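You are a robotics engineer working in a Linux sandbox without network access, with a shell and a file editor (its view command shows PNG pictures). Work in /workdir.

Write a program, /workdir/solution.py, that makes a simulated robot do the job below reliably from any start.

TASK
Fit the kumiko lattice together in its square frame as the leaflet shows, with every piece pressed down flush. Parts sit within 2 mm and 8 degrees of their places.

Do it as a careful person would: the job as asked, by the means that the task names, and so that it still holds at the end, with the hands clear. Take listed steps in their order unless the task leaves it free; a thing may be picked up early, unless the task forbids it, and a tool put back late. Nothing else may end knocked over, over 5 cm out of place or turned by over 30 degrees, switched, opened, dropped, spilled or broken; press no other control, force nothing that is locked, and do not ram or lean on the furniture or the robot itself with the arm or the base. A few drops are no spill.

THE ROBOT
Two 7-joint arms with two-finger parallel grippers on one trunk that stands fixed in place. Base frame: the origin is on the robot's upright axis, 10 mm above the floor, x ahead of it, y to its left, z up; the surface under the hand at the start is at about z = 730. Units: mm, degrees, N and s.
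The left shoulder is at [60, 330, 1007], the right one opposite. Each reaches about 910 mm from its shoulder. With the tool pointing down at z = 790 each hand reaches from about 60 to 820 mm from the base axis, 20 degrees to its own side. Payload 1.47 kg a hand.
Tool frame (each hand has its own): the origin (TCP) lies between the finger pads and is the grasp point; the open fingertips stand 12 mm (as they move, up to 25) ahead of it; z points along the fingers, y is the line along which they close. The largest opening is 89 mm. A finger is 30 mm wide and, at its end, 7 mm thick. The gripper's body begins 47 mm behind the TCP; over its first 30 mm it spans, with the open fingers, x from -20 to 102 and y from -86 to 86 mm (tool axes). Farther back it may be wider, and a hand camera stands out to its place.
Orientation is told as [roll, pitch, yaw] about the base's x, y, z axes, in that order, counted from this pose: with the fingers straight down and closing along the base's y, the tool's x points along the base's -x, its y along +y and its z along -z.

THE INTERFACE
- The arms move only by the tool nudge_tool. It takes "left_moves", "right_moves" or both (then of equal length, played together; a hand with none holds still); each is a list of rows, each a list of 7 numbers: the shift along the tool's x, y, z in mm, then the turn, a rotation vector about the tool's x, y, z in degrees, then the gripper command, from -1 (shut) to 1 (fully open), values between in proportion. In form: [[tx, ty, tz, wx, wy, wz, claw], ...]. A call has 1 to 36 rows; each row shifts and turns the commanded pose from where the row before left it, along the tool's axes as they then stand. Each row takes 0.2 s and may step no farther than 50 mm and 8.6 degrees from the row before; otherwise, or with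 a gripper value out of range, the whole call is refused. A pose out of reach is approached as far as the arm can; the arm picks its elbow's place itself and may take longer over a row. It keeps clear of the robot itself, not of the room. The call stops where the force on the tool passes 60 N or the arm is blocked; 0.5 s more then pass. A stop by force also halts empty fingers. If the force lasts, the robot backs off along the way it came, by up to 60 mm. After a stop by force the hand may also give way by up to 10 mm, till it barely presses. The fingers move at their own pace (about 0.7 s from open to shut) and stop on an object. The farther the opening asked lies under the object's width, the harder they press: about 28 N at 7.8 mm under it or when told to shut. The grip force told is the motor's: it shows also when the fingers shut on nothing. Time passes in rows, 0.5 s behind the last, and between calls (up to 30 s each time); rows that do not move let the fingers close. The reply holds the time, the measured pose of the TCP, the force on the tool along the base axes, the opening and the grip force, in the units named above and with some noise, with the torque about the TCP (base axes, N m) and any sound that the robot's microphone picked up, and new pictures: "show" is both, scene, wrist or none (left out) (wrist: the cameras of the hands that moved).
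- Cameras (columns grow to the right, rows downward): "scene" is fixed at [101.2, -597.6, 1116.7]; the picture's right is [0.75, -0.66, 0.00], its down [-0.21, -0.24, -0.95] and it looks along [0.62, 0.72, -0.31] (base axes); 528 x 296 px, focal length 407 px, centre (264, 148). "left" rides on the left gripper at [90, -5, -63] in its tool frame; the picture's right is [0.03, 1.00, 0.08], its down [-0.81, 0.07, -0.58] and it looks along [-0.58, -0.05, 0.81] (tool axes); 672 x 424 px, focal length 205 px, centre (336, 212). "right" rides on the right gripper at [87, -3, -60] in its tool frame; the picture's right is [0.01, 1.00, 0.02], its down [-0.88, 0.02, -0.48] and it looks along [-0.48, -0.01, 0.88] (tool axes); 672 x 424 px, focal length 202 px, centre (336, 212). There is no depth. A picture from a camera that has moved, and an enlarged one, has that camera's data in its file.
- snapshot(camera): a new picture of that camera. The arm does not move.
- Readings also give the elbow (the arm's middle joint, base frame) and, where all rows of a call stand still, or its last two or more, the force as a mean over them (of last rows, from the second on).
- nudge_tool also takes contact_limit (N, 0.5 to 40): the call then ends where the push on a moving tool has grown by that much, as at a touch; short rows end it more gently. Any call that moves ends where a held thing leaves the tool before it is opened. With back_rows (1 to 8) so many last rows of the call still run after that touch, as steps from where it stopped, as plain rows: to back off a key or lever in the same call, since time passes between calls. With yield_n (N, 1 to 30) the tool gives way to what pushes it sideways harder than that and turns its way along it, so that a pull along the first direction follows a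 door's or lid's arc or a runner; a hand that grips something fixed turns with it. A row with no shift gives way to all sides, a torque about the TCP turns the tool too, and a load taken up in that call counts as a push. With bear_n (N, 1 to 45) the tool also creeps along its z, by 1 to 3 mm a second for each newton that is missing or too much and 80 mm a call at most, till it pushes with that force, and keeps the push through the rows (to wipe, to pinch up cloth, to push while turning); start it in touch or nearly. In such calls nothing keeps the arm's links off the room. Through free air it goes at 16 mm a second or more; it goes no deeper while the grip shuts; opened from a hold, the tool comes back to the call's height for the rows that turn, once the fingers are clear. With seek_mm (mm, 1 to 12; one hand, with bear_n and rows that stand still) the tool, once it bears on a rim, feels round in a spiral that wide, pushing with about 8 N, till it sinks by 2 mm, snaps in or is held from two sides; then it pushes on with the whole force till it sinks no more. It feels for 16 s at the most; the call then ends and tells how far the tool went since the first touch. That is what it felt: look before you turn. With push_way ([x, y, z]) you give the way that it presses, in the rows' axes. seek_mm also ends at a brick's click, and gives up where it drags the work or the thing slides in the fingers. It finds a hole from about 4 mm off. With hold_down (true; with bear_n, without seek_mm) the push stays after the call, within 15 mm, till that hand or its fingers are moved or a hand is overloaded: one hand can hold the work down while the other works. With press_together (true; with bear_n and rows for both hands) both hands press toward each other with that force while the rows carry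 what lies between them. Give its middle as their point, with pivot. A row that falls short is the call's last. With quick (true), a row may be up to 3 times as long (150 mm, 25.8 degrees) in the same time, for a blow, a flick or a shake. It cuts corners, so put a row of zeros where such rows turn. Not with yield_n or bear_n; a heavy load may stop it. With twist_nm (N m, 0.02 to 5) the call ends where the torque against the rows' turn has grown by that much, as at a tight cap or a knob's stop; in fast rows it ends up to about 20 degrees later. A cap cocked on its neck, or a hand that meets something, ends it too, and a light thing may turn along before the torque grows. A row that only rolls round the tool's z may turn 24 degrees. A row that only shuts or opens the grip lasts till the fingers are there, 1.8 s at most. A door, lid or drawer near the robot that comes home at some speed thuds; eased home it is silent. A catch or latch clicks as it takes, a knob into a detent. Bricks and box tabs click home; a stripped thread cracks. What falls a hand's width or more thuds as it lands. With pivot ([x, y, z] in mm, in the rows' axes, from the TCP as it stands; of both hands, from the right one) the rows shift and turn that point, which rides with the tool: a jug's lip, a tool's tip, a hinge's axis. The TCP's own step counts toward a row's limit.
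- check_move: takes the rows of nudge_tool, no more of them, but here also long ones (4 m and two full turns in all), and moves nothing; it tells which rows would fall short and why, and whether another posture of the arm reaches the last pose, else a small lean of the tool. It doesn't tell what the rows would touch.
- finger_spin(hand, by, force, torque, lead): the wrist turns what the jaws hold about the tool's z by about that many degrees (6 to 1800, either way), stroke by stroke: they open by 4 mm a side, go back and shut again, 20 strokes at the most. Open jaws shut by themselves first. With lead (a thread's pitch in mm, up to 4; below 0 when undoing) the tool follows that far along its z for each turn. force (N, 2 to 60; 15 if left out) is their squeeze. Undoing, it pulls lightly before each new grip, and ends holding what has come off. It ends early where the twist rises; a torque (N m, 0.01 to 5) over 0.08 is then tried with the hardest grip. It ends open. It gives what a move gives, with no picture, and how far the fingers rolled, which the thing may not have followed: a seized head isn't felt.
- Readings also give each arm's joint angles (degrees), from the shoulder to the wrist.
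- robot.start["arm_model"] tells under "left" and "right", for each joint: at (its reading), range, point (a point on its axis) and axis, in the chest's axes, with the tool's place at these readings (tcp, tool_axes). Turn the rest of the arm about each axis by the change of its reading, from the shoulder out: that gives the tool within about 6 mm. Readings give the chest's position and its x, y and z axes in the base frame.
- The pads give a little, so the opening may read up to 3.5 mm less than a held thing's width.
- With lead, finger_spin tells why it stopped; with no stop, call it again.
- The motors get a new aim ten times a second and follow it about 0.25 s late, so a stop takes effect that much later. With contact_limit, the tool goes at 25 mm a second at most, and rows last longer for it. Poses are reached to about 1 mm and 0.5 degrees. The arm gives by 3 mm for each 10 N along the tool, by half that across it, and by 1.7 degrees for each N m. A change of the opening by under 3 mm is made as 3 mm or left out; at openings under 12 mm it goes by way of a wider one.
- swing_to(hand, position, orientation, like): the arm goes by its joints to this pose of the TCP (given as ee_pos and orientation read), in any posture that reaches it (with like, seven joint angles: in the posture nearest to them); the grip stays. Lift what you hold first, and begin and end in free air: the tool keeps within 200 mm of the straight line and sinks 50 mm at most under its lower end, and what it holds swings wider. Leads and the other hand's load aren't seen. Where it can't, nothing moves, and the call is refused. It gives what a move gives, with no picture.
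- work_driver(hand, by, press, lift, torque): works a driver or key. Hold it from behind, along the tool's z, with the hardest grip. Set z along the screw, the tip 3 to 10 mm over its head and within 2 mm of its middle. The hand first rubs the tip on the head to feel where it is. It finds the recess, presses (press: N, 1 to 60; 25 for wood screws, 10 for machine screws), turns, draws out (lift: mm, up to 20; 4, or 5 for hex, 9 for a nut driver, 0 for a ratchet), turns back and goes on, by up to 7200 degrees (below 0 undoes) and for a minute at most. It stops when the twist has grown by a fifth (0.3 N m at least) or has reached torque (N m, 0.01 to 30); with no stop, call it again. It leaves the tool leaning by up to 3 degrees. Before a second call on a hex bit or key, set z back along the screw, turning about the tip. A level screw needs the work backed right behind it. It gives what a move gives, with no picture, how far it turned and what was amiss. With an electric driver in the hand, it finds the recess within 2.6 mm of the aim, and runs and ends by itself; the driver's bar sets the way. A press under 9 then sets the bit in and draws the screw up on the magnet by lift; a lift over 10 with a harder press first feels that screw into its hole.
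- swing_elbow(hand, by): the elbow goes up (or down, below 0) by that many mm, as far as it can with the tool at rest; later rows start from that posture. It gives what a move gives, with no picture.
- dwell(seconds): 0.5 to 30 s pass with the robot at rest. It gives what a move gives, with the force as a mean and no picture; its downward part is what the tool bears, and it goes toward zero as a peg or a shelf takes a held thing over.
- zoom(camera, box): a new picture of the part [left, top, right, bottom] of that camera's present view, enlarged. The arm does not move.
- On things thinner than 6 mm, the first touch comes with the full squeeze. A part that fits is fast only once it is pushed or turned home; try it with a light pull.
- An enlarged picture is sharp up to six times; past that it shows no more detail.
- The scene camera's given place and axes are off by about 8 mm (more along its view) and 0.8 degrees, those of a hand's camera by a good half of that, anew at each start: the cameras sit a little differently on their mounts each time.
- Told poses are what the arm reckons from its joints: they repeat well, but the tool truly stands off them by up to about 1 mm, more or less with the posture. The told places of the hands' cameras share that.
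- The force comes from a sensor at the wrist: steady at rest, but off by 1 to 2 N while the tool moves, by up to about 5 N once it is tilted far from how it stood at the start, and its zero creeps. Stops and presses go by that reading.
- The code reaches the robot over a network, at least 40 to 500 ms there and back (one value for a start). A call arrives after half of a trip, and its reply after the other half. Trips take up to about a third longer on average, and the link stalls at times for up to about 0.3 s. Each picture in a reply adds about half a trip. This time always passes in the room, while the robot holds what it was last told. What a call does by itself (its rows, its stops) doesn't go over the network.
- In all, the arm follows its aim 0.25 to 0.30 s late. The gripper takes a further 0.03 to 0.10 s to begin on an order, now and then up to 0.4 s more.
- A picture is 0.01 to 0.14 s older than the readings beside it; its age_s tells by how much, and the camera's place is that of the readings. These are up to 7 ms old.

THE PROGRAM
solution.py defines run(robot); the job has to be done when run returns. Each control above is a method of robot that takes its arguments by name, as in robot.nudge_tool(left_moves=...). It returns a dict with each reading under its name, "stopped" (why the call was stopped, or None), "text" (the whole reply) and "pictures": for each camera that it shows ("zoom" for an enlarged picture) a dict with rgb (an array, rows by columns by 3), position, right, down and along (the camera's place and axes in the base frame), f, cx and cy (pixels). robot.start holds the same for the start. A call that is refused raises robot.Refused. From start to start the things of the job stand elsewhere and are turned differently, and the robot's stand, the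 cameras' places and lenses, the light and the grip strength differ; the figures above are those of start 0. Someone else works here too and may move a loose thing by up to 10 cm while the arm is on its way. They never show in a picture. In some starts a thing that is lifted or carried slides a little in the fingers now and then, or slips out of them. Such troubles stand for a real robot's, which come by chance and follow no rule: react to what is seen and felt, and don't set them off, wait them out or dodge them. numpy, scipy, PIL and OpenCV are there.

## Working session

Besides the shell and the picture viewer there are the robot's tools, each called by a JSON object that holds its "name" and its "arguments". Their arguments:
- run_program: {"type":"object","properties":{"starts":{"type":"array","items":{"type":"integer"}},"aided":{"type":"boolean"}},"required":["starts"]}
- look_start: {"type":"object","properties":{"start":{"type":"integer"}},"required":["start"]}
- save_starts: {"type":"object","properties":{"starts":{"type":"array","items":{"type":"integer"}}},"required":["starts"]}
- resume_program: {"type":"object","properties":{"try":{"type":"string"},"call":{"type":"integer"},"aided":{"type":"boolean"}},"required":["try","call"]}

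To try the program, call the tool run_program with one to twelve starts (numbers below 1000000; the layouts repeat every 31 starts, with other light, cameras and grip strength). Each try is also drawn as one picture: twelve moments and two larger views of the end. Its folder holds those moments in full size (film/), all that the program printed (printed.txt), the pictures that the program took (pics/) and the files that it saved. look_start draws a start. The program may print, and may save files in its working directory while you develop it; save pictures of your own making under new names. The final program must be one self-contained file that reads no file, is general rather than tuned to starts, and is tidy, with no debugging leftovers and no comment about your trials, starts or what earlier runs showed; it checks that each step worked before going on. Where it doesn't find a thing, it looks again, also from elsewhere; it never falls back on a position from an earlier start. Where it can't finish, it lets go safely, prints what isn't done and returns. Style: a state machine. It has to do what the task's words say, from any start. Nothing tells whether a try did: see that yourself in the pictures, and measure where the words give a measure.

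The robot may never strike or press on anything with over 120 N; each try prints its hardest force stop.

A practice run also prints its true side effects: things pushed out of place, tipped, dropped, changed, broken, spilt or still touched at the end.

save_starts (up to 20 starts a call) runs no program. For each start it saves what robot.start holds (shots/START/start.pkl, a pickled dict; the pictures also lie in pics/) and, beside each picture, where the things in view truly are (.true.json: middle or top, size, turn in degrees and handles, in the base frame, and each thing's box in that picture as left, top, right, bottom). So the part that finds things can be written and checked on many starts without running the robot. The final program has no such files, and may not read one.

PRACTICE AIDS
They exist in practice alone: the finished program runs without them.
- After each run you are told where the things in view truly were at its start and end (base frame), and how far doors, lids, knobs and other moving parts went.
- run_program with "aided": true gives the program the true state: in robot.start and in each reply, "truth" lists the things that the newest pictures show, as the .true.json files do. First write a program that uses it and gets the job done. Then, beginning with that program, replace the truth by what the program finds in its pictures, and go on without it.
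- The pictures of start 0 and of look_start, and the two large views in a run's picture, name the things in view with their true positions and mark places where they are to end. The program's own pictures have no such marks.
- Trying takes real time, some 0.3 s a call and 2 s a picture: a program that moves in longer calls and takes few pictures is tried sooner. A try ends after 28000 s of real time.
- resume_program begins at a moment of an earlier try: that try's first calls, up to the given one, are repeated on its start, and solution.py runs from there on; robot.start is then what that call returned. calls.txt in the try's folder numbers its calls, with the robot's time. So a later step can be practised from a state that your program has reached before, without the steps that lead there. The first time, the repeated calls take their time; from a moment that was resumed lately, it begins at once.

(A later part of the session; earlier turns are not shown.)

View /workdir/view/a.png

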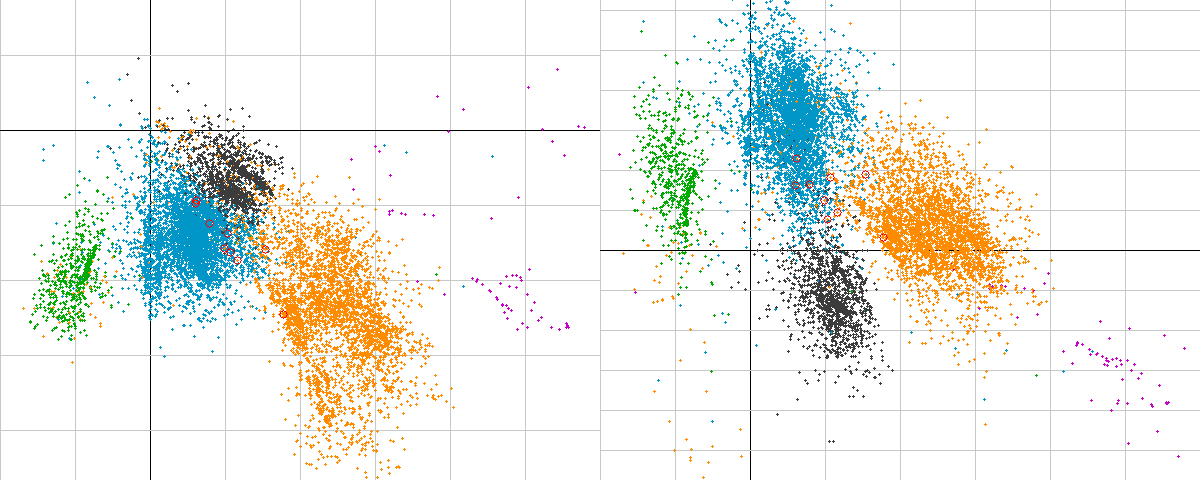

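```bash
cd /workdir && wc -l src/*.py dev/tail.py && cat build.sh && cat src/a_geometry.py src/b_vision.py
```

```text
  227 src/a_geometry.py
  193 src/b_vision.py
  305 src/c_survey.py
  210 src/d_arm.py
  292 src/e_plan.py
  475 src/f_job.py
   54 dev/tail.py
 1756 total
#!/bin/sh
cd /workdir; cat src/[a-y]_*.py dev/tail.py "$@" > solution.py; python -m py_compile solution.py && wc -l solution.py
"""Fit the kumiko lattice together in its frame.

The hand cameras are calibrated on the empty frame and the loose pieces are
surveyed. Each piece is then fetched, lined up over its place by eye, let in by
touch and pressed flush, in the leaflet's order. Job is the state machine.
"""
import contextlib
import functools
import itertools
from collections import Counter, namedtuple

import cv2
import numpy as np
from scipy.optimize import least_squares
from scipy.spatial.transform import Rotation

# The kit's proportions, in kit units. The size of a unit is measured on the frame.
FRAME_OUT, FRAME_IN, FRAME_SIDE, FRAME_HEIGHT = 103.0, 86.16, 22.5, 26.0
PITCH, SLOT_WIDTH, SLOT_END, HEIGHT = 60.0, 8.75, 92.5, 16.0
BAR_LENGTH, BAR_WIDTH, BAR_NOTCH = 183.76, 8.04, 8.65
CROSS_LENGTH, CROSS_WIDTH, CROSS_NOTCH = 71.83, 6.1, 6.9
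DIAMOND_OUT, DIAMOND_IN = (25.6, 7.15), (21.25, 5.32)
RING_OUT, RING_IN = 25.4, 20.0
USUAL_UNIT = 1.11

# The mat under the kit, in mm.
MAT_SIZE, MAT_THICKNESS = (330.0, 730.0), 9.0

# The gripper, in mm.
FULL_OPENING, FINGER_WIDTH, FINGER_END = 88.8, 30.0, 7.0

UP = np.array([0.0, 0.0, 1.0])


# ---------------------------------------------------------------- geometry

class Pose:
    """A rigid transform. `a @ b` chains poses, or maps points out of a's axes."""

    def __init__(self, R=np.eye(3), t=(0, 0, 0)):
        self.R, self.t = np.asarray(R, float), np.asarray(t, float)

    def __matmul__(self, other):
        if isinstance(other, Pose):
            R = self.R @ other.R
            orthonormal = 1.5 * R - 0.5 * R @ R.T @ R
            return Pose(orthonormal, self.R @ other.t + self.t)
        return np.asarray(other) @ self.R.T + self.t

    @staticmethod
    def of(six):
        return Pose(Rotation.from_rotvec(six[3:], degrees=True).as_matrix(), six[:3])

    def six(self):
        return np.r_[self.t, Rotation.from_matrix(self.R).as_rotvec(degrees=True)]

    def inv(self):
        return Pose(self.R.T, -self.t @ self.R)

    def shifted(self, by):
        return Pose(self.R, self.t + by)

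    def yaw(self):
        return np.degrees(np.arctan2(self.R[1, 0] - self.R[0, 1], self.R[0, 0] + self.R[1, 1]))

    def tilt(self):
        return np.degrees(np.arccos(np.clip(self.R[2, 2], -1, 1)))


def shift(x=0.0, y=0.0, z=0.0):
    return Pose(t=(x, y, z))


def turn(x=0.0, y=0.0, z=0.0):
    return Pose(cv2.Rodrigues(np.radians([x, y, z]))[0])


def wrap(angle, period=360.0):
    return (angle + period / 2) % period - period / 2


def norm(vectors):
    return np.linalg.norm(vectors, axis=-1)


def direction(vectors):
    return vectors / (norm(vectors)[..., None] + 1e-9)


def dot(a, b):
    return (a * b).sum(-1)


def rectangle(x0, x1, y0, y1):
    return np.array([[x0, y0], [x1, y0], [x1, y1], [x0, y1]], float)


def turned(polygon, angle):
    return polygon @ turn(z=angle).R[:2, :2].T


class Shape:
    """A solid made of convex prisms (polygon, bottom, top), with points on its edges."""

    def __init__(self, prisms, scale=1.0, roll=0):
        R = turn(x=roll).R
        self.planes = np.zeros((len(prisms), max(len(p[0]) for p in prisms) + 2, 4))
        self.planes[..., 3] = 1
        self.corners, edges = [], []
        for planes, (polygon, bottom, top) in zip(self.planes, prisms):
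            low, high = (np.c_[polygon, np.full(len(polygon), z)] * scale @ R.T for z in (bottom, top))
            sides, up = direction(np.cross(low - np.roll(low, 1, 0), R[:, 2])), R[:, 2]
            normals = np.r_[sides, [up, -up]]
            planes[:len(normals)] = np.c_[normals, dot(normals, np.r_[low, high[:1], low[:1]])]
            self.corners.append(np.r_[low, high])
            for i, side in enumerate(sides):
                edges += [self._along(high[i - 1], high[i], side, up),
                          self._along(low[i - 1], low[i], side, -up),
                          self._along(low[i - 1], high[i - 1], side, sides[i - 1])]
        self.vertices = np.concatenate(self.corners)
        self.low, self.high = self.vertices.min(0), self.vertices.max(0)
        edges = np.concatenate(edges)
        point, _, a, b = edges.transpose(1, 0, 2)
        on_a, on_b = (direction(m * dot(a, b)[:, None] - n) for m, n in ((a, b), (b, a)))
        seam = self.contains(point + 0.05 * a + 0.3 * on_a) | self.contains(point + 0.05 * b + 0.3 * on_b)
        point -= 0.07 * (a + b) * (1 - dot(a, b))[:, None]
        self.edges = edges[~seam]
        self.top_edges = self.edges[self.edges[:, 0, 2] > self.high[2] - 0.3]

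    @staticmethod
    def _along(start, end, face_a, face_b):
        length = norm(end - start)
        count = max(1, int(0.8 * length ** 0.7))
        share = (0.6 + (np.arange(count) + 0.5) / count * (length - 1.2)) / length
        points = start + share[:, None] * (end - start)
        return np.stack(np.broadcast_arrays(points, direction(end - start), face_a, face_b), 1)

    def distance(self, points):
        """How far the points lie outside the solid's faces; negative within it."""
        return (self.planes[..., :3] @ points.T - self.planes[..., 3:]).max(1).min(0)

    def contains(self, points):
        inside = ((points > self.low) & (points < self.high)).all(1)
        inside[inside] = self.distance(points[inside]) < 0
        return inside

    def hides(self, points, eye):
        rays = eye - points + 1e-7
        a, b = (self.low - points) / rays, (self.high - points) / rays
        hit = np.minimum(a, b).max(1).clip(0) < np.maximum(a, b).min(1).clip(None, 1)
        slope = self.planes[..., :3] @ rays[hit].T + 1e-9
        cut = (self.planes[..., 3:] - self.planes[..., :3] @ points[hit].T) / slope
        hit[hit] = (np.where(slope < 0, cut, 0).max(1) < np.where(slope > 0, cut, 1).min(1)).any(0)
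        return hit


def frame_prisms():
    near, far = PITCH / 2 - SLOT_WIDTH / 2, PITCH / 2 + SLOT_WIDTH / 2
    rail = [rectangle(SLOT_END, FRAME_OUT, -SLOT_END, FRAME_OUT)]
    rail += [rectangle(FRAME_IN, SLOT_END, *span) for span in ((-FRAME_IN, -far), (-near, near), (far, SLOT_END))]
    floor = rectangle(-FRAME_OUT, FRAME_OUT, -FRAME_OUT, FRAME_OUT), HEIGHT / 2 - FRAME_SIDE, -HEIGHT / 2
    return [floor] + [(turned(part, 90 * k), -HEIGHT / 2, HEIGHT / 2) for k in range(4) for part in rail]


def strip_prisms(outline, teeth):
    return [(outline, -HEIGHT / 2, -0.2)] + [(tooth, -0.2, HEIGHT / 2) for tooth in teeth]


def bar_prisms():
    end, near, far = BAR_LENGTH / 2, PITCH / 2 - BAR_NOTCH / 2, PITCH / 2 + BAR_NOTCH / 2
    parts = [rectangle(*span, -BAR_WIDTH / 2, BAR_WIDTH / 2)
             for span in ((-end, end), (-end, -far), (-near, near), (far, end))]
    return strip_prisms(parts[0], parts[1:])


def cross_prisms():
    end, side, notch = CROSS_LENGTH / 2, CROSS_WIDTH / 2, CROSS_NOTCH / 2
    arm = np.array([[end - side, -side], [end, 0], [end - side, side], [notch, side], [notch, -side]])
    return strip_prisms(np.r_[arm[:3], -arm[:3]], [arm, -arm])


def hoop_prisms(outer, inner, repeats):
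    outer, inner = (np.concatenate([turned(np.array(part), 360 * k / repeats) for k in range(repeats)])
                    for part in (outer, inner))
    return [(np.array([inner[k - 1], outer[k - 1], outer[k], inner[k]]), -HEIGHT / 2, HEIGHT / 2)
            for k in range(len(outer))]


PRISMS = {
    "frame": frame_prisms(),
    "bar": bar_prisms(),
    "cross": cross_prisms(),
    "diamond": hoop_prisms(*([(a, -b), (a, b)] for a, b in (DIAMOND_OUT, DIAMOND_IN)), 4),
    "ring": hoop_prisms([(RING_OUT, 0)], [(RING_IN, 0)], 48),
}


def fingertip(opening):
    """How far the fingertips stand ahead of the TCP; they swing on an arc."""
    return np.sqrt(55.0 ** 2 - (opening / 2 - 9.0) ** 2) - 29.9


def gripper_shape(opening):
    """The parts of the gripper that get in its camera's way, in the hand's axes."""
    y, tip = opening / 2, fingertip(opening)
    side = [(rectangle(-17, 17, y - 0.2, y + 9), tip - 45, tip + 2),
            (rectangle(-17, 17, y + 3, y + 19), tip - 70, tip - 9),
            (rectangle(-22, 22, y + 3, y + 32), tip - 75, tip - 42),
            (rectangle(-22, 22, 8, 66 + y / 2), -90, tip - 62)]
    body = rectangle(-42, 42, -70, 70), -200, -66
    return Shape([body] + side + [(-polygon, bottom, top) for polygon, bottom, top in side], roll=180)


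class Body:
    """A shape at a pose. A strip's stance is its roll: notch up, sideways or down."""

    def __init__(self, kind, shape, pose, stance=0):
        self.kind, self.shape, self.pose, self.stance = kind, shape, pose, stance

    def outline(self):
        return cv2.convexHull((self.pose @ self.shape.vertices)[:, :2].astype(np.float32))[:, 0]

    def distance(self, points):
        return self.shape.distance(self.pose.inv() @ points)

    def top(self):
        return (self.pose @ self.shape.vertices)[:, 2].max()


# ------------------------------------------------------------------ vision

def sample(image, pixels, outside=None):
    flat = pixels.astype(np.float32).reshape(len(pixels), -1, 2)
    border = cv2.BORDER_REPLICATE if outside is None else cv2.BORDER_CONSTANT
    values = cv2.remap(image, flat, None, cv2.INTER_LINEAR, borderMode=border, borderValue=(outside or 0,) * 3)
    return values.reshape(pixels.shape[:-1] + image.shape[2:])


def chroma(linear):
    """Redness and blueness of linear colours, as log ratios to green."""
    logs = np.log(linear + 0.002)
    return logs[..., ::2] - logs[..., 1:2]


class View:
    """A hand camera's picture, with the camera's pose and the gripper in front of it."""

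    def __init__(self, picture, mount, gripper):
        self.image = cv2.GaussianBlur((picture["rgb"].astype(np.float32) / 255) ** 2.2, (0, 0), 0.8)
        axes = np.array([picture[name] for name in ("right", "down", "along")]).T
        self.told = Pose(Rotation.from_matrix(axes).as_matrix(), picture["position"])
        self.pose, self.gripper = self.told @ mount, gripper
        self.focal, self.centre = picture["f"], np.array([picture["cx"], picture["cy"]]) - 0.5
        self.size, self.grey = np.array(self.image.shape[1::-1]), np.full(3, 0.5 * self.image.mean())

    def project(self, points):
        local = self.pose.inv() @ points
        return local[..., :2] / np.maximum(local[..., 2:], 1.0) * self.focal + self.centre

    def sees(self, points, bodies=()):
        pixels = self.project(points)
        seen = ((pixels > 4) & (pixels < self.size - 5)).all(1)
        for body in (self.gripper, *bodies):
            into = body.pose.inv()
            seen[seen] = ~body.shape.hides(into @ points[seen], into @ self.pose.t)
        return seen

    def mask(self, bodies):
        mask = np.zeros(self.image.shape[:2], np.uint8)
        for body in bodies:
            for corners in body.shape.corners:
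                pixels = self.project(body.pose @ corners).clip(-9999, 9999)
                cv2.fillConvexPoly(mask, cv2.convexHull(pixels.round().astype(np.int32)), 1)
        return mask > 0

    def colours_at(self, points, hidden_by=()):
        """The linear colours at a grid of points; NaN where they are out of sight."""
        image = self.image.copy()
        image[self.mask([self.gripper, *hidden_by])] = np.nan
        return sample(image, self.project(points), np.nan)


def visible_edges(view, body, bodies):
    """Points, directions and weights of the body's edges that stand free in the view."""
    point, along, a, b = (body.shape.edges @ body.pose.R.T).transpose(1, 0, 2)
    point = point + body.pose.t
    to_eye = direction(view.pose.t - point)
    facing = np.sort([dot(a, to_eye), dot(b, to_eye)], 0)
    crease = facing[0] > 0
    keep = (facing[1] > 0) & ~(crease & ((dot(a, b) > 0.9) | (facing[0] < 0.07)))
    keep[keep] = view.sees((point + 0.15 * (a + b))[keep], bodies)
    for other in bodies:
        if other is not body:
            into = other.pose.inv()
            for probe in (point + 1.3 * a - 0.8 * b, point + 1.3 * b - 0.8 * a):
                keep[keep] = ~other.shape.contains(into @ probe[keep])
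    return point[keep], along[keep], np.where(crease, 0.5, 1.0)[keep]


def edge_candidates(view, pixels, across, reach):
    """Offsets along `across` and strengths (0 to 1) of the picture's edges near the pixels."""
    offsets = np.arange(-reach - 1.5, reach + 1.6, 0.5)
    along = across[:, None, ::-1] * (1, -1)
    line = pixels[:, None] + offsets[:, None] * across[:, None]
    rows = np.array([sample(view.image, line + k * along) for k in (-1.5, 0, 1.5)])
    profile = rows.mean(0)
    slope = norm(profile[:, 4:] - profile[:, :-4])
    before, here, after = slope[:, :-2], slope[:, 1:-1], slope[:, 2:]
    place = offsets[3:-3] + (0.25 * (before - after) / np.minimum(before - 2 * here + after, -1e-9)).clip(-1, 1)
    tone = 255 * rows ** (1 / 2.2)
    contrast = norm((tone[:, :, 6:] - tone[:, :, :-6]).mean(0)) - norm(tone[2] - tone[0])[:, 3:-3]
    contrast = np.where((here >= before) & (here > after), (contrast - 2).clip(0), 0)
    best = np.argsort(-contrast, 1)[:, :4]
    contrast = np.take_along_axis(contrast, best, 1)
    return np.take_along_axis(place, best, 1), contrast / (contrast + 10)


def fit(views, group, others, spread, slop=0.15, axes=None):
    """Move the bodies of `group`, as one, till their edges lie on edges in the views.

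    `spread` is how far off they may be: shift and turn in `axes`, or else in the first body's.
    `slop` is by how many mm the views may disagree with each other.
    Returns the share of their visible edges that the pictures bear out.
    """
    spread, total = np.array(spread, float), np.zeros(6)
    scatter = np.random.default_rng(0).normal(size=(96, 6)) * (np.arange(96) > 0)[:, None]
    support, pivot = 0.0, group[0].pose.inv() @ (axes or group[0].pose)
    for doubt in (1.0, 0.5, 0.0):
        anchor, found = group[0].pose @ pivot, []
        for view, body in itertools.product(views, group):
            point, along, weight = visible_edges(view, body, [*group, *others])
            if not len(point):
                continue
            pixels = view.project(point)
            across = direction(view.project(point + 0.1 * along) - pixels)[:, ::-1] * (1, -1)
            rate = np.stack([dot(view.project(point + 0.01 * axis) - pixels, across) for axis in anchor.R.T], 1) / 0.01
            jacobian = np.c_[rate, np.radians(np.cross(anchor.inv() @ point, rate))] * spread
            noise = np.hypot(0.5, slop * norm(rate))[:, None]
            reach = min(45, 3 + round(2.5 * doubt * np.percentile(norm(jacobian), 75)))
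            place, strength = edge_candidates(view, pixels, across, reach)
            found.append((jacobian / noise, place / noise, strength, weight))
        if not found:
            return 0.0
        jacobian, place, strength, weight = (np.concatenate(part).astype(np.float32) for part in zip(*found))
        steps = scatter * doubt if doubt else scatter[:1]
        products = (jacobian[:, :, None] * jacobian[:, None]).reshape(-1, 36)
        for blur in (0.5, 0.4, 0.3, 0.2, 0.15, 0.1, 0.05, 0, 0, 0):
            width = np.hypot(1 + 2 * blur, blur * doubt * norm(jacobian))[:, None]
            miss = (place - (steps.astype(np.float32) @ jacobian.T)[..., None]) / width
            agreement = strength * np.exp(-0.5 * np.minimum(miss ** 2, 50))
            pull = 0.2 * agreement * weight[:, None] / width ** 2
            normal = (pull.sum(2) @ products).reshape(-1, 6, 6) + np.eye(6)
            steps = np.linalg.solve(normal, (dot(pull, place) @ jacobian - total)[..., None])[..., 0]
        score = agreement.max(2) @ weight
        best = np.argmax(0.3 * score - 0.5 * norm(steps + total) ** 2)
        total += steps[best]
        move = anchor @ Pose.of(steps[best] * spread) @ anchor.inv()
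        for body in group:
            body.pose = move @ body.pose
        support = float(score[best] / weight.sum())
    return support


class Grid:
    """A top view's raster: rows run along the base's x, columns along its y."""

    def __init__(self, low, high, step):
        self.low, self.step = np.array(low, float), step
        self.xy = np.stack(np.meshgrid(*(np.arange(a, b, step) for a, b in zip(low, high)), indexing="ij"), -1)

    def at_height(self, z):
        return np.dstack([self.xy, np.full(self.xy.shape[:2], z)])

    def paint(self, image, points, value):
        cells = ((points[:, :2] - self.low) / self.step * 16).round().astype(np.int32)
        cv2.fillConvexPoly(image, cv2.convexHull(cells[:, ::-1].copy()), value, cv2.LINE_AA, 4)


def spot_frame(view, unit, heights):
    """The frame's rough pose, at one of these heights, from its blue floor inside a brown rail."""
    grid, best = Grid((330, -420), (1000, 420), 3.0), (-np.inf, None)
    patch = Grid((-150, -150), (151, 151), 3.0).xy / unit
    for z in heights:
        colour = chroma(view.colours_at(grid.at_height(z)))
        blueness = colour[..., 1] - colour[..., 0]
        blueness = np.nan_to_num(np.tanh(blueness))
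        for yaw in range(-45, 45, 3):
            radius = abs(turned(patch, -yaw)).max(-1)
            floor, rail = radius < FRAME_IN - 4, (radius > FRAME_IN) & (radius < FRAME_OUT)
            rim, around = floor & (radius > FRAME_IN - 24), (radius > FRAME_OUT + 2) & (radius < FRAME_OUT + 12)
            kernel = sum(gain * zone / zone.sum() for gain, zone in ((1, floor), (1, rim), (1, around), (-3, rail)))
            score = cv2.filter2D(blueness, -1, kernel, borderType=cv2.BORDER_CONSTANT)
            if score.max() > best[0]:
                x, y = grid.xy.reshape(-1, 2)[score.argmax()]
                best = score.max(), shift(x, y, z) @ turn(z=yaw)
    return best[1]


def calibrate(sightings, top=None):
    """Solve for the kit's unit, the frame's pose and each camera's seat on its hand.

    A sighting is (hand index, the camera's told pose, the frame in camera axes and kit units).
    `top` is the height at which the frame's top was felt. Also returns how far, in mm, each sighting misses the solution.
    """
    def unpack(x):
        return x[0], shift(*x[1:4]) @ turn(z=x[4]), [Pose.of(x[5:11]), Pose.of(x[11:17])]

    def misses(x):
        unit, frame, mounts = unpack(x)
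        return np.array([(frame.inv() @ told @ mounts[hand] @ Pose(seen.R, seen.t * unit)).six()
                         for hand, told, seen in sightings])

    def residuals(x):
        felt = 0 if top is None else (x[3] + x[0] * HEIGHT / 2 - top) / 0.2
        return np.r_[(misses(x) / np.repeat([0.4, 0.12], 3)).ravel(), x[5:] / np.repeat([6, 0.6, 6, 0.6], 3), felt]

    _, told, seen = sightings[0]
    first = told @ Pose(seen.R, seen.t * USUAL_UNIT)
    x = least_squares(residuals, np.r_[USUAL_UNIT, first.t, first.yaw(), np.zeros(12)], x_scale="jac").x
    return (*unpack(x), norm(misses(x)[:, :3]))
```

```bash
cd /workdir && cat src/c_survey.py
```

```text
# ------------------------------------------------------------------ survey

COUNTS = {"bar": 4, "cross": 8, "diamond": 4, "ring": 1}
STRIPS = ("bar", "cross")
NOTCH_UP, ON_SIDE, NOTCH_DOWN = 0, 90, 180
NOTCH_SIDES = {"bar": np.add.outer([-PITCH, PITCH], [-BAR_NOTCH, BAR_NOTCH]).ravel() / 2,
               "cross": np.array([-CROSS_NOTCH, CROSS_NOTCH]) / 2}
# The ratings (0 to 1) from which a fitted piece counts as seen, and as seen beyond doubt.
SEEN, SURE = 0.25, 0.42
# A piece that may lie at any tilt fits by chance more easily.
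STRAY_DISCOUNT = 0.18
# Weights of redness, blueness and lightness against the mat, and an offset, that tell a kind's colour.
COLOURS = {"bar": (0, -1.0, 1.1, -0.6), "cross": (1.5, -0.6, 0.2, -0.92),
           "diamond": (-3.0, -1.3, 0.6, -0.5), "ring": (1.3, 0.4, 0.2, -0.6)}
SEARCH_YAWS = {"bar": range(-90, 90, 2), "cross": range(-90, 90, 5), "diamond": range(0, 90, 9), "ring": [0]}


class Mat:
    """The mat: the pose of its top, its half sizes, and the room that the leaflet takes behind it."""

    def __init__(self, pose, half):
        self.pose, self.half = pose, half
        stand = Shape([(rectangle(0, 60, -235, 235), 0, 250)])
        self.leaflet = Body("leaflet", stand, pose @ shift(half[0] - 20) @ turn(y=21))

    def beyond(self, points):
        """How far the points lie outside the mat's sides; negative over the mat."""
        return (abs(self.pose.inv() @ points)[..., :2] - self.half).max(-1)

    def height_of(self, points):
        """How high the points stand over the mat or, beside it, over the table."""
        return points[..., 2] - self.pose.t[2] + MAT_THICKNESS * (self.beyond(points) > 0)

    def balance(self, view, bodies):
        """Give the view the mat's colour in it, as the grey that other colours are judged by."""
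        colours = view.colours_at(self.pose @ Grid(-self.half, self.half, 6.0).at_height(0), bodies)
        colours = colours[np.isfinite(colours[..., 0])]
        if len(colours) > 100:
            view.grey = np.median(colours, 0)
        return view


class Kit:
    """Makes bodies of the kit's parts at their measured size."""

    def __init__(self, unit):
        self.unit, self.shapes = unit, {}

    def body(self, kind, pose, stance=0):
        if (kind, stance) not in self.shapes:
            self.shapes[kind, stance] = Shape(PRISMS[kind], self.unit, stance)
        return Body(kind, self.shapes[kind, stance], pose, stance)


def gap(a, b):
    """The widest gap between two convex polygons along any of their sides' normals."""
    normals = direction(np.r_[a - np.roll(a, 1, 0), b - np.roll(b, 1, 0)])[:, ::-1] * (1, -1)
    a, b = a @ normals.T, b @ normals.T
    return np.maximum(a.min(0) - b.max(0), b.min(0) - a.max(0)).max()


def blend(views, points, layers, steepness=10):
    """Merge the views' top-view layers, each counting most where it looks straight down."""
    layers = np.array(layers)
    weights = np.array([direction(view.pose.t - points)[..., 2:] ** steepness for view in views], np.float32)
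    weights *= np.isfinite(layers[..., :1])
    return (np.nan_to_num(layers) * weights).sum(0) / (weights.sum(0) + 1e-9)


def find_mat(views, frame, level):
    """The grey mat under the frame: the rectangle at whose sides the wood's brown begins."""
    grid, best = Grid((-300, -480), (300, 480), 3.0), (-np.inf, None)
    for yaw in range(-15, 16):
        pose = shift(*frame.pose.t[:2], level) @ turn(z=yaw)
        points = pose @ grid.at_height(0)
        blues = [np.diff(chroma(view.colours_at(points, [frame])))[..., 0] for view in views]
        slopes = blend(views, points, [np.dstack(np.gradient(blue)) for blue in blues]).clip(-0.15, 0.15)
        sides, score = [], 0
        for profile, places in ((slopes[:, 40:-40, 0].mean(1), grid.xy[:, 0, 0]),
                                (slopes[55:-55, :, 1].mean(0), grid.xy[0, :, 1])):
            size = np.subtract.outer(places, places) / MAT_SIZE[len(sides)]
            pairs = np.where(abs(size - 1) < 0.12, -np.subtract.outer(profile, profile), -np.inf)
            sides.append(places[list(np.unravel_index(pairs.argmax(), pairs.shape))])
            score += pairs.max()
        if score > best[0]:
            best = score, Mat(pose @ shift(*np.mean(sides, 1)), np.ptp(sides, axis=1) / 2)
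    return best[1]


def edge_field(colours):
    """Edge strength (0 to 1) times the cosine and sine of twice the edge normal's angle."""
    gx, gy = np.gradient(255 * colours ** (1 / 2.2), axis=(0, 1))
    field = np.dstack([dot(gx, gx) - dot(gy, gy), 2 * dot(gx, gy)])
    size = np.sqrt(norm(field))[..., None]
    return field / (size * (size + 8) + 1e-6)


def template_peaks(field, grid, shape, yaws, count):
    """The best places (x, y, yaw) for the outline of the shape's top in an edge field."""
    edges = shape.top_edges
    radius = int(norm(shape.high[:2]) / grid.step) + 2
    best, best_yaw = np.zeros((2, *field.shape[:2]), np.float32)
    for yaw in yaws:
        cells = (turned(edges[:, 0, :2], yaw) / grid.step).round().astype(int) + radius
        x, y = turned(edges[:, 1, :2], yaw).T
        kernel = np.zeros((2 * radius + 1, 2 * radius + 1, 2), np.float32)
        np.add.at(kernel, tuple(cells.T), np.c_[y * y - x * x, -2 * x * y] / len(edges))
        score = sum(cv2.filter2D(field[..., k], -1, kernel[..., k], borderType=cv2.BORDER_CONSTANT) for k in (0, 1))
        best_yaw[score > best] = yaw
        best = np.maximum(best, score)
    for _ in range(count):
        cell = np.unravel_index(best.argmax(), best.shape)
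        if best[cell] < 0.12:
            return
        yield *grid.xy[cell], best_yaw[cell]
        taken = np.zeros(best.shape, np.uint8)
        length = 0.5 * shape.high[0]
        grid.paint(taken, turned(rectangle(-length, length, -4, 4), best_yaw[cell]) + grid.xy[cell], 255)
        best[taken > 0] = 0


def likeness(colours, grey, kind):
    """How much (0 to 1) the linear colours look like that kind of piece. A burnt-out channel counts as brighter."""
    colours = colours + 4 * (colours - 0.85).clip(0)
    tint = np.concatenate([chroma(colours) - chroma(grey), np.log((colours[..., 1:2] + 0.002) / grey[1])], -1)
    return (tint @ COLOURS[kind][:3] + COLOURS[kind][3]).clip(0, 1)


def colour_share(views, piece, others):
    """The share of the piece's visible top that shows its colour, in the view with the least glare."""
    point, _, a, b = piece.shape.top_edges.transpose(1, 0, 2)
    points = piece.pose @ (point - 2.3 * (a + b) + 2.6 * UP)
    shares = [0.0]
    for view in views:
        seen = points[view.sees(points, [piece, *others])]
        if len(seen):
            shares.append(likeness(sample(view.image, view.project(seen)), view.grey, piece.kind).mean())
    return max(shares)


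def cut_strength(views, strip, others, places):
    """How clearly (0 to 1) edges run across the strip's top at these places along it."""
    points = strip.pose @ [(x, 0, strip.shape.high[2]) for x in places]
    strengths = [0.0]
    for view in views:
        seen = points[view.sees(points, others)]
        if len(seen):
            pixels = view.project(seen)
            along = direction(view.project(seen + strip.pose.R[:, 0]) - pixels)
            strengths.extend(edge_candidates(view, pixels, along, 2)[1][:, 0])
    return np.mean(strengths)


def end_contrast(views, strip, others, side):
    """By how much, in log colour, the strip's top differs from what lies past that end of it."""
    length, _, top = strip.shape.high
    points = strip.pose @ [(side * (length + x), 0, top) for x in (-10, -8, -6, 6, 8, 10)]
    colours = [np.log(sample(view.image, view.project(points)) + 0.004) for view in views if view.sees(points[:3], others).all()]
    return np.mean([norm(colour[:3].mean(0) - colour[3:].mean(0)) for colour in colours] or [1.0])


def fit_piece(views, piece, others, spread, slop):
    """Fit a loose piece; a strip on its side may have its notches on either hand."""
    twins = [Body(piece.kind, piece.shape, piece.pose @ turn(z=spin), piece.stance)
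             for spin in ((0, 180) if piece.stance == ON_SIDE else (0,))]
    supports = [fit(views, [twin], others, spread, slop=slop) for twin in twins]
    piece.pose = twins[np.argmax(supports)].pose
    return max(supports) * colour_share(views, piece, others) ** 0.6


def confirm(views, kit, piece, others, level):
    """Fit a guessed piece in the views that look most steeply down on it: (rating, piece)."""
    views = [view for view in views if view.sees(piece.pose @ piece.shape.top_edges[:, 0], others).mean() > 0.5]
    views = sorted(views, key=lambda view: -direction(view.pose.t - piece.pose.t)[2])[:4]
    length = piece.shape.high[0]
    swing = np.degrees(2.5 / length)
    spread = (3, 3, 0.3, 0.2, 0.05 * swing, swing) if level else (3, 3, 3, 5, 1.5 * swing, swing)
    if piece.kind in STRIPS and piece.stance != ON_SIDE:
        fit(views, [piece], others, spread, slop=0.8)
        notched = cut_strength(views, piece, others, kit.unit * NOTCH_SIDES[piece.kind]) > 0.15
        piece = kit.body(piece.kind, piece.pose, NOTCH_UP if notched else NOTCH_DOWN)
    rating = fit_piece(views, piece, others, spread, 0.8)
    if piece.kind in STRIPS:
        rating *= min(1, *(0.2 + 1.6 * end_contrast(views, piece, others, side) for side in (-1, 1)))
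    if piece.kind == "bar":
        rating *= min(1, *(0.3 + 3 * cut_strength(views, piece, others, [end]) for end in (-length, length)))
    return rating, piece


def refit(views, piece, others):
    """Fit a surveyed piece in close views, and rate it. A level piece tilts only if that fits clearly better."""
    swing, margin = np.degrees(2.5 / piece.shape.high[0]), 0.1 * (piece.pose.tilt() < 1)
    tilted = Body(piece.kind, piece.shape, piece.pose, piece.stance)
    rating = fit_piece(views, piece, others, (3, 3, 0.7, 0.3, 0.1 * swing, swing), 0.15)
    tilted_rating = fit_piece(views, tilted, others, (3, 3, 2.5, 4, swing, swing), 0.15)
    if tilted_rating > rating + margin:
        piece.pose, rating = tilted.pose, tilted_rating
    return rating


def guess_pieces(views, kit, mat, known, ground, stance):
    """Pieces whose top outline and colour show in the top view, resting that far above the mat."""
    grid = Grid(mat.pose.t[:2] - (380, 600), mat.pose.t[:2] + (270, 600), 1.5)
    points = grid.at_height(mat.pose.t[2] + ground + kit.unit * (7 if stance == ON_SIDE else HEIGHT))
    colours = [view.colours_at(points, known) for view in views]
    field = cv2.GaussianBlur(blend(views, points, [edge_field(c) for c in colours]), (0, 0), 0.7)
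    beyond, on_mat = mat.beyond(points), mat.pose.inv() @ points
    zone = beyond < 110 if ground >= 0 else beyond > -110
    zone &= (on_mat[..., 0] < mat.half[0] + 10) | (abs(on_mat[..., 1]) > 200)
    for kind, count in missing(known).items():
        if stance == ON_SIDE and kind not in STRIPS:
            continue
        alike = blend(views, points, [likeness(c, view.grey, kind)[..., None] for c, view in zip(colours, views)])
        alike = cv2.dilate(alike.astype(np.float32), np.ones((7, 7))) * zone
        model = kit.body(kind, None, stance if kind in STRIPS else 0)
        for x, y, yaw in template_peaks(field * alike[..., None], grid, model.shape, SEARCH_YAWS[kind], count + 3):
            yield kit.body(kind, shift(x, y, mat.pose.t[2] + ground + model.shape.high[2]) @ turn(z=yaw), model.stance)


def missing(bodies):
    """How many pieces of each kind the kit has besides these."""
    return Counter(COUNTS) - Counter(body.kind for body in bodies)


def best_pieces(rated, known, least):
    """The best rated pieces that stand apart, at most as many as are missing."""
    pieces = []
    for rating, piece in sorted(rated, key=lambda entry: -entry[0]):
        piece.info = rating
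        apart = all(gap(piece.outline(), other.outline()) > -2 for other in pieces)
        if rating > least and apart and missing(known + pieces)[piece.kind]:
            pieces.append(piece)
        elif apart: REJ.append(piece)
    return pieces


def find_pieces(views, kit, mat, known, expected):
    """Rated pieces on the mat, on the table or across the mat's edge, and at the poses of `expected`."""
    rated = [confirm(views, kit, guess, known, level=False) for guess in expected]
    for sunk, stance in itertools.product((0, 0.5, 1), (NOTCH_DOWN, ON_SIDE)):
        for guess in guess_pieces(views, kit, mat, known, -sunk * MAT_THICKNESS, stance):
            middle, nearest = mat.beyond(guess.pose.t), mat.beyond(guess.pose @ guess.shape.vertices).min()
            if {0: middle < 5, 0.5: middle > -5 and nearest < 3, 1: nearest > -5}[sunk]:
                rated.append(confirm(views, kit, guess, known, level=sunk != 0.5))
    return rated
REJ=[]


def core_points(piece, poses):
    """Points along the piece's midline for each pose, given as position, yaw, pitch and roll."""
    share = np.linspace(-1, 1, 20)
    if piece.kind in STRIPS:
        core = np.outer(share, (piece.shape.high[0], 0, 0))
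    else:
        core = 0.87 * piece.shape.high[0] * np.c_[np.cos(3 * share), np.sin(3 * share), 0 * share]
    axes = Rotation.from_euler("ZYX", poses[:, 3:], degrees=True).as_matrix()
    return core @ axes.transpose(0, 2, 1) + poses[:, None, :3]


def trace(views, ridges, piece, mat):
    """The pose, at any tilt, that lays the piece's midline best on the views' ridges of its colour."""
    def on_ridge(points):
        return blend(views, points, [sample(ridge, view.project(points), np.nan)[..., None] for view, ridge in zip(views, ridges)], 3)[..., 0]

    random, count = np.random.default_rng(0), 4000
    points = mat.pose @ random.uniform(np.r_[-mat.half, 0], np.r_[mat.half, 50], (count, 50, 3))
    seeds = points.reshape(-1, 3)[np.argsort(-on_ridge(points).ravel())[:count // 20]].repeat(20, 0)
    swing = np.degrees(1 / piece.shape.high[0])
    poses = np.c_[0 * seeds, random.uniform(0, 180, count), random.normal(0, 10 * swing, (count, 2))]
    poses[:, :3] = seeds - core_points(piece, poses)[np.arange(count), np.arange(count) % 20]
    for reach in (8, 6, 4, 3, 2, 1, 0):
        best = poses[np.argsort(-on_ridge(core_points(piece, poses)).mean(1))[:30]]
        poses = np.r_[best, best.repeat(50, 0) + random.normal(0, reach, (1500, 6)) * np.repeat([1, swing], 3)]
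    roll = 0 if piece.kind in STRIPS else poses[0, 5]
    return shift(*poses[0, :3]) @ turn(z=poses[0, 3]) @ turn(y=poses[0, 4]) @ turn(x=roll)


def ridge_map(view, kind, known):
    """How much the view shows, at each pixel, a stripe of that kind's colour that nothing known explains."""
    explained = view.mask([body for body in known if body.kind in (kind, "leaflet")]).astype(np.uint8)
    alike = (likeness(view.image, view.grey, kind) * (1 - cv2.dilate(explained, np.ones((5, 5))))).astype(np.float32)
    ridge = cv2.GaussianBlur(alike, (0, 0), 4) - cv2.GaussianBlur(alike, (0, 0), 16)
    ridge[view.mask([view.gripper])] = np.nan
    return ridge


def find_strays(views, kit, mat, known):
    """Rated pieces, of the missing kinds, that lie on the frame or lean on something."""
    rated = []
    for kind, count in missing(known).items():
        traced = []
        for _ in range(count + 1):
            pose = trace(views, [ridge_map(view, kind, [mat.leaflet, *known, *traced]) for view in views], kit.body(kind, None), mat)
            if kind in STRIPS:
                guesses = [kit.body(kind, pose @ turn(x=roll), stance) for roll in (0, 30, -30) for stance in (NOTCH_DOWN, ON_SIDE)]
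            else:
                guesses = [kit.body(kind, pose @ turn(z=yaw)) for yaw in SEARCH_YAWS[kind]]
            fits = [confirm(views, kit, guess, known, level=False) for guess in guesses]
            rating, stray = confirm(views, kit, max(fits, key=lambda entry: entry[0])[1], known, level=False)
            rated.append((rating - STRAY_DISCOUNT, stray))
            traced.append(stray)
            log('NOTE stray', kind, traced[-1].stance, traced[-1].pose.t.round(), 'tilt %.0f' % traced[-1].pose.tilt(), 'r %.2f' % rating)
    return rated
```

```bash
cd /workdir && cat src/d_arm.py
```

```text
# -------------------------------------------------------------------- arms

FLIP = np.array([1.0, -1.0, -1.0])
# The outermost points of the gripper's body and camera, in the hand's axes.
BULK = np.array([(x, side * y, z) for side in (-1, 1)
                 for x, y, z in ((106, 48, 47), (118, 48, 85), (40, 70, 60), (0, 88, 45), (-40, 70, 60))])
NO_LOAD = np.zeros((0, 3))


class Trouble(Exception):
    """A step did not work out."""


def hand_pose(position, yaw=0.0, lean=0.0):
    return shift(*position) @ turn(z=yaw) @ turn(y=-lean)


def release_opening(width):
    return max(width + 4.5, 12.5)


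class Arm:
    """One arm. A hand's pose is its TCP's, with z up the fingers and x toward the camera."""

    def __init__(self, robot, name):
        self.robot, self.name, self.side = robot, name, 1 if name == "left" else -1
        self.shoulder = np.array([60.0, 330.0 * self.side, 1007.0])
        self.rest = hand_pose((410, 350 * self.side, 1000))
        self.read(robot.start)
        self.asked_opening, self.mount = FULL_OPENING, Pose()
        self.obstacles, self.load, self.load_width = [], NO_LOAD, 0.0
        self.lens = View(robot.start["pictures"][name], self.mount, None)
        self.bracket = self.pose.inv() @ self.lens.told

    def read(self, reply):
        def value(key):
            return np.array(reply[f"{self.name}_{key}"], float)
        R = Rotation.from_euler("xyz", value("orientation"), degrees=True).as_matrix()
        self.pose = Pose(R, value("ee_pos")) @ turn(z=180)
        self.joints, self.elbow = value("joint angles"), value("elbow")
        self.opening, self.stopped = float(value("opening")), reply["stopped"]

    def wrist(self, pose):
        """Where the wrist stands from the shoulder."""
        return pose.t + 247 * pose.R[:, 2] - self.shoulder

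    def slack(self, pose):
        """How many mm of reach are left at the pose."""
        wrist = self.wrist(pose)
        axial = wrist @ pose.R[:, 2]
        return 649 - np.hypot(axial, np.sqrt(wrist @ wrist - axial ** 2) - 76)

    def clearance(self, pose):
        """How far the gripper and its load keep from the obstacles at the pose."""
        return min((body.distance(pose @ np.r_[BULK, self.load]).min() for body in self.obstacles), default=np.inf)

    def strain(self, pose):
        """What the pose costs the arm; infinite where the arm can't take it."""
        wrist, slack = self.wrist(pose), self.slack(pose)
        twist = wrap(pose.yaw() - np.degrees(np.arctan2(wrist[1], wrist[0])))
        margin = min(slack, 400 - slack, 3 * (135 - abs(twist)))
        return 12 / margin if margin > 10 and self.clearance(pose) > 4 else np.inf

    def drawn_in(self, pose, margin=6.0):
        """The pose, drawn toward the shoulder till it is in reach and clear of the obstacles."""
        for _ in range(60):
            if min(self.slack(pose), self.clearance(pose)) > margin:
                break
            pose = pose.shifted(5 * direction((self.shoulder - pose.t) * (1, 1, 0)))
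        return pose

    def follow(self, poses, step=45.0, **options):
        """Go straight from pose to pose; returns why the move was stopped, if it was."""
        if not all(self.slack(pose) > -30 for pose in poses):
            raise Trouble("a pose is out of reach")
        rows, claw = [], 2 * self.asked_opening / FULL_OPENING - 1
        for start, end in zip([self.pose, *poses], poses):
            whole = (start.inv() @ end).six()
            count = int(max(norm(whole[:3]) / step, norm(whole[3:]) / 8)) + 1
            for k in range(count):
                row = (Pose.of(whole * k / count).inv() @ Pose.of(whole * (k + 1) / count)).six()
                rows.append([*(row * np.tile(FLIP, 2)).tolist(), claw])
        for first in range(0, len(rows), 36):
            self.read(self.robot.nudge_tool(**{f"{self.name}_moves": rows[first:first + 36]}, **options))
            if self.opening < self.load_width - 3:
                self.load, self.load_width = NO_LOAD, 0.0
                raise Trouble("the piece slipped out of the fingers")
            if self.stopped:
                break
        return self.stopped

    def is_at(self, pose):
        miss = (pose.inv() @ self.pose).six()
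        return norm(miss[:3]) < 8 and norm(miss[3:]) < 3

    def move(self, *poses, step=45.0):
        """Go through the poses in free air, and make sure of arriving."""
        for way in (poses, poses[-1:]):
            if self.follow([*way, way[-1]], step):
                raise Trouble(self.stopped)
            if self.is_at(way[-1]):
                return
        raise Trouble("the arm fell short of a pose")

    def rise(self, height):
        """Draw the hand straight up. A push has to ease first, and parting from a piece may stop the move."""
        target = self.pose.shifted(UP * height)
        for _ in range(4):
            self.follow([target], 6.0)
            if self.pose.t[2] > target.t[2] - 3:
                return
        raise Trouble("the hand does not come free")

    def travel(self, target, height=0.0, step=45.0):
        """Rise to the height, cross over with the wrist turning its free way round, and sink."""
        ends = [pose.shifted(UP * max(0, height - pose.t[2])) for pose in (self.pose, target)]
        yaws = [wrap(pose.yaw() + 20 * self.side) - 20 * self.side for pose in ends]
        start, end = (np.r_[(pose @ turn(z=-yaw)).six(), yaw] for pose, yaw in zip(ends, yaws))
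        count = int(max(norm((end - start)[:3]) / step, norm((end - start)[3:]) / 7)) + 1
        way = [self.drawn_in(Pose.of(x[:6]) @ turn(z=x[6])) for x in np.linspace(start, end, count + 1)[1:-1]]
        self.move(ends[0], ends[0], *way, ends[1], ends[1], target, step=step)

    def touch(self, target, force=2.5, step=2.0):
        """Go to the target, feeling ahead; returns whether something was met."""
        return bool(self.follow([target], step, contact_limit=force))

    def bear(self, poses, force):
        """Go through the poses while pushing straight down with that force."""
        self.follow(poses, bear_n=force, push_way=(-UP @ self.pose.R * FLIP).tolist())

    def grip(self, opening):
        self.asked_opening = float(np.clip(opening, 0, FULL_OPENING))
        self.follow([self.pose] * 2)

    def take(self, width, load):
        """Shut the fingers on a piece; `load` is its corners in the hand's axes. Returns whether it is held."""
        opening = self.asked_opening
        self.grip(0)
        if abs(self.opening - width) > 2:
            self.grip(opening)
            return False
        self.load, self.load_width = load, width
        return True

    def let_go(self):
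        opening, self.load, self.load_width = release_opening(self.load_width), NO_LOAD, 0.0
        self.grip(opening)

    def pressing_pose(self, point, opening):
        """The most upright pose in reach that puts the fingertips on the point, if any."""
        hands = (hand_pose(point, self.pose.yaw() + twist, lean) @ shift(FINGER_WIDTH / 2 * (lean > 0), 0, fingertip(opening))
                 for lean, twist in itertools.product(range(0, 55, 6), (0, 45, -45, 90, -90)))
        return next((hand for hand in hands if self.strain(hand) < np.inf), None)

    def press(self, point, opening=0.0, force=10.0):
        """Press on the point with the fingertips; returns how much higher than that they came to rest.

        Shut fingers don't press on what stands far proud, as they would tip it over.
        """
        hand = self.pressing_pose(point, opening)
        if not hand:
            raise Trouble("a piece is out of reach for pressing")
        if self.asked_opening != opening:
            self.grip(opening)
        self.travel(hand.shifted(UP * 20), hand.t[2] + 20)
        self.touch(hand.shifted(-4 * UP), step=2.5)
        if opening or self.pose.t[2] - hand.t[2] < 5:
            self.bear([self.pose] * 6, force)
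        proud = self.pose.t[2] - hand.t[2]
        log('RES press %.1f' % proud)
        self.rise(15)
        return proud

    def unwind(self):
        """Draw in a hand that stands far out to its side, turning the wrist toward the middle of its range."""
        if abs(self.pose.t[1]) > 350:
            winding = np.sign(self.robot.start["arm_model"][self.name]["axis"][6][2] * self.joints[6])
            self.move(hand_pose((450, 330 * self.side, 1020), self.pose.yaw() - 40 * winding))

    def straighten(self):
        """Swing to the resting pose, into a posture with the elbow up."""
        self.read(self.robot.swing_to(hand=self.name, position=self.rest.t.tolist(),
                                      orientation=[0, 0, 180], like=[0, -20, 0, 125, 0, 70, 0]))
        if self.stopped:
            raise Trouble(self.stopped)

    def tuck_elbow(self):
        """Raise an elbow that has wandered outward, where it might meet a wall."""
        outward = direction(np.cross(UP, self.wrist(self.pose))) * self.side
        if (self.elbow - self.shoulder) @ outward > 50:
            self.read(self.robot.swing_elbow(hand=self.name, by=200))

    def park(self):
        if norm(self.pose.t - self.rest.t) > 20:
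            self.travel(hand_pose((520, 220 * self.side, 980)), min(self.pose.t[2] + 70, 980))
            self.straighten()

    def look(self, at=None, focal=None):
        """Take a picture, enlarged to that focal length round a point if one is given."""
        if at is None:
            picture = self.robot.snapshot(camera=self.name)["pictures"][self.name]
        else:
            self.lens.pose = self.pose @ self.bracket @ self.mount
            half = self.lens.size / 2 * min(1, self.lens.focal / focal)
            middle = self.lens.project(at).clip(half, self.lens.size - half)
            box = np.r_[middle - half, middle + half].clip(0, np.tile(self.lens.size, 2)).tolist()
            picture = self.robot.zoom(camera=self.name, box=box)["pictures"]["zoom"]
        return View(picture, self.mount, Body("gripper", gripper_shape(self.opening), self.pose))
```

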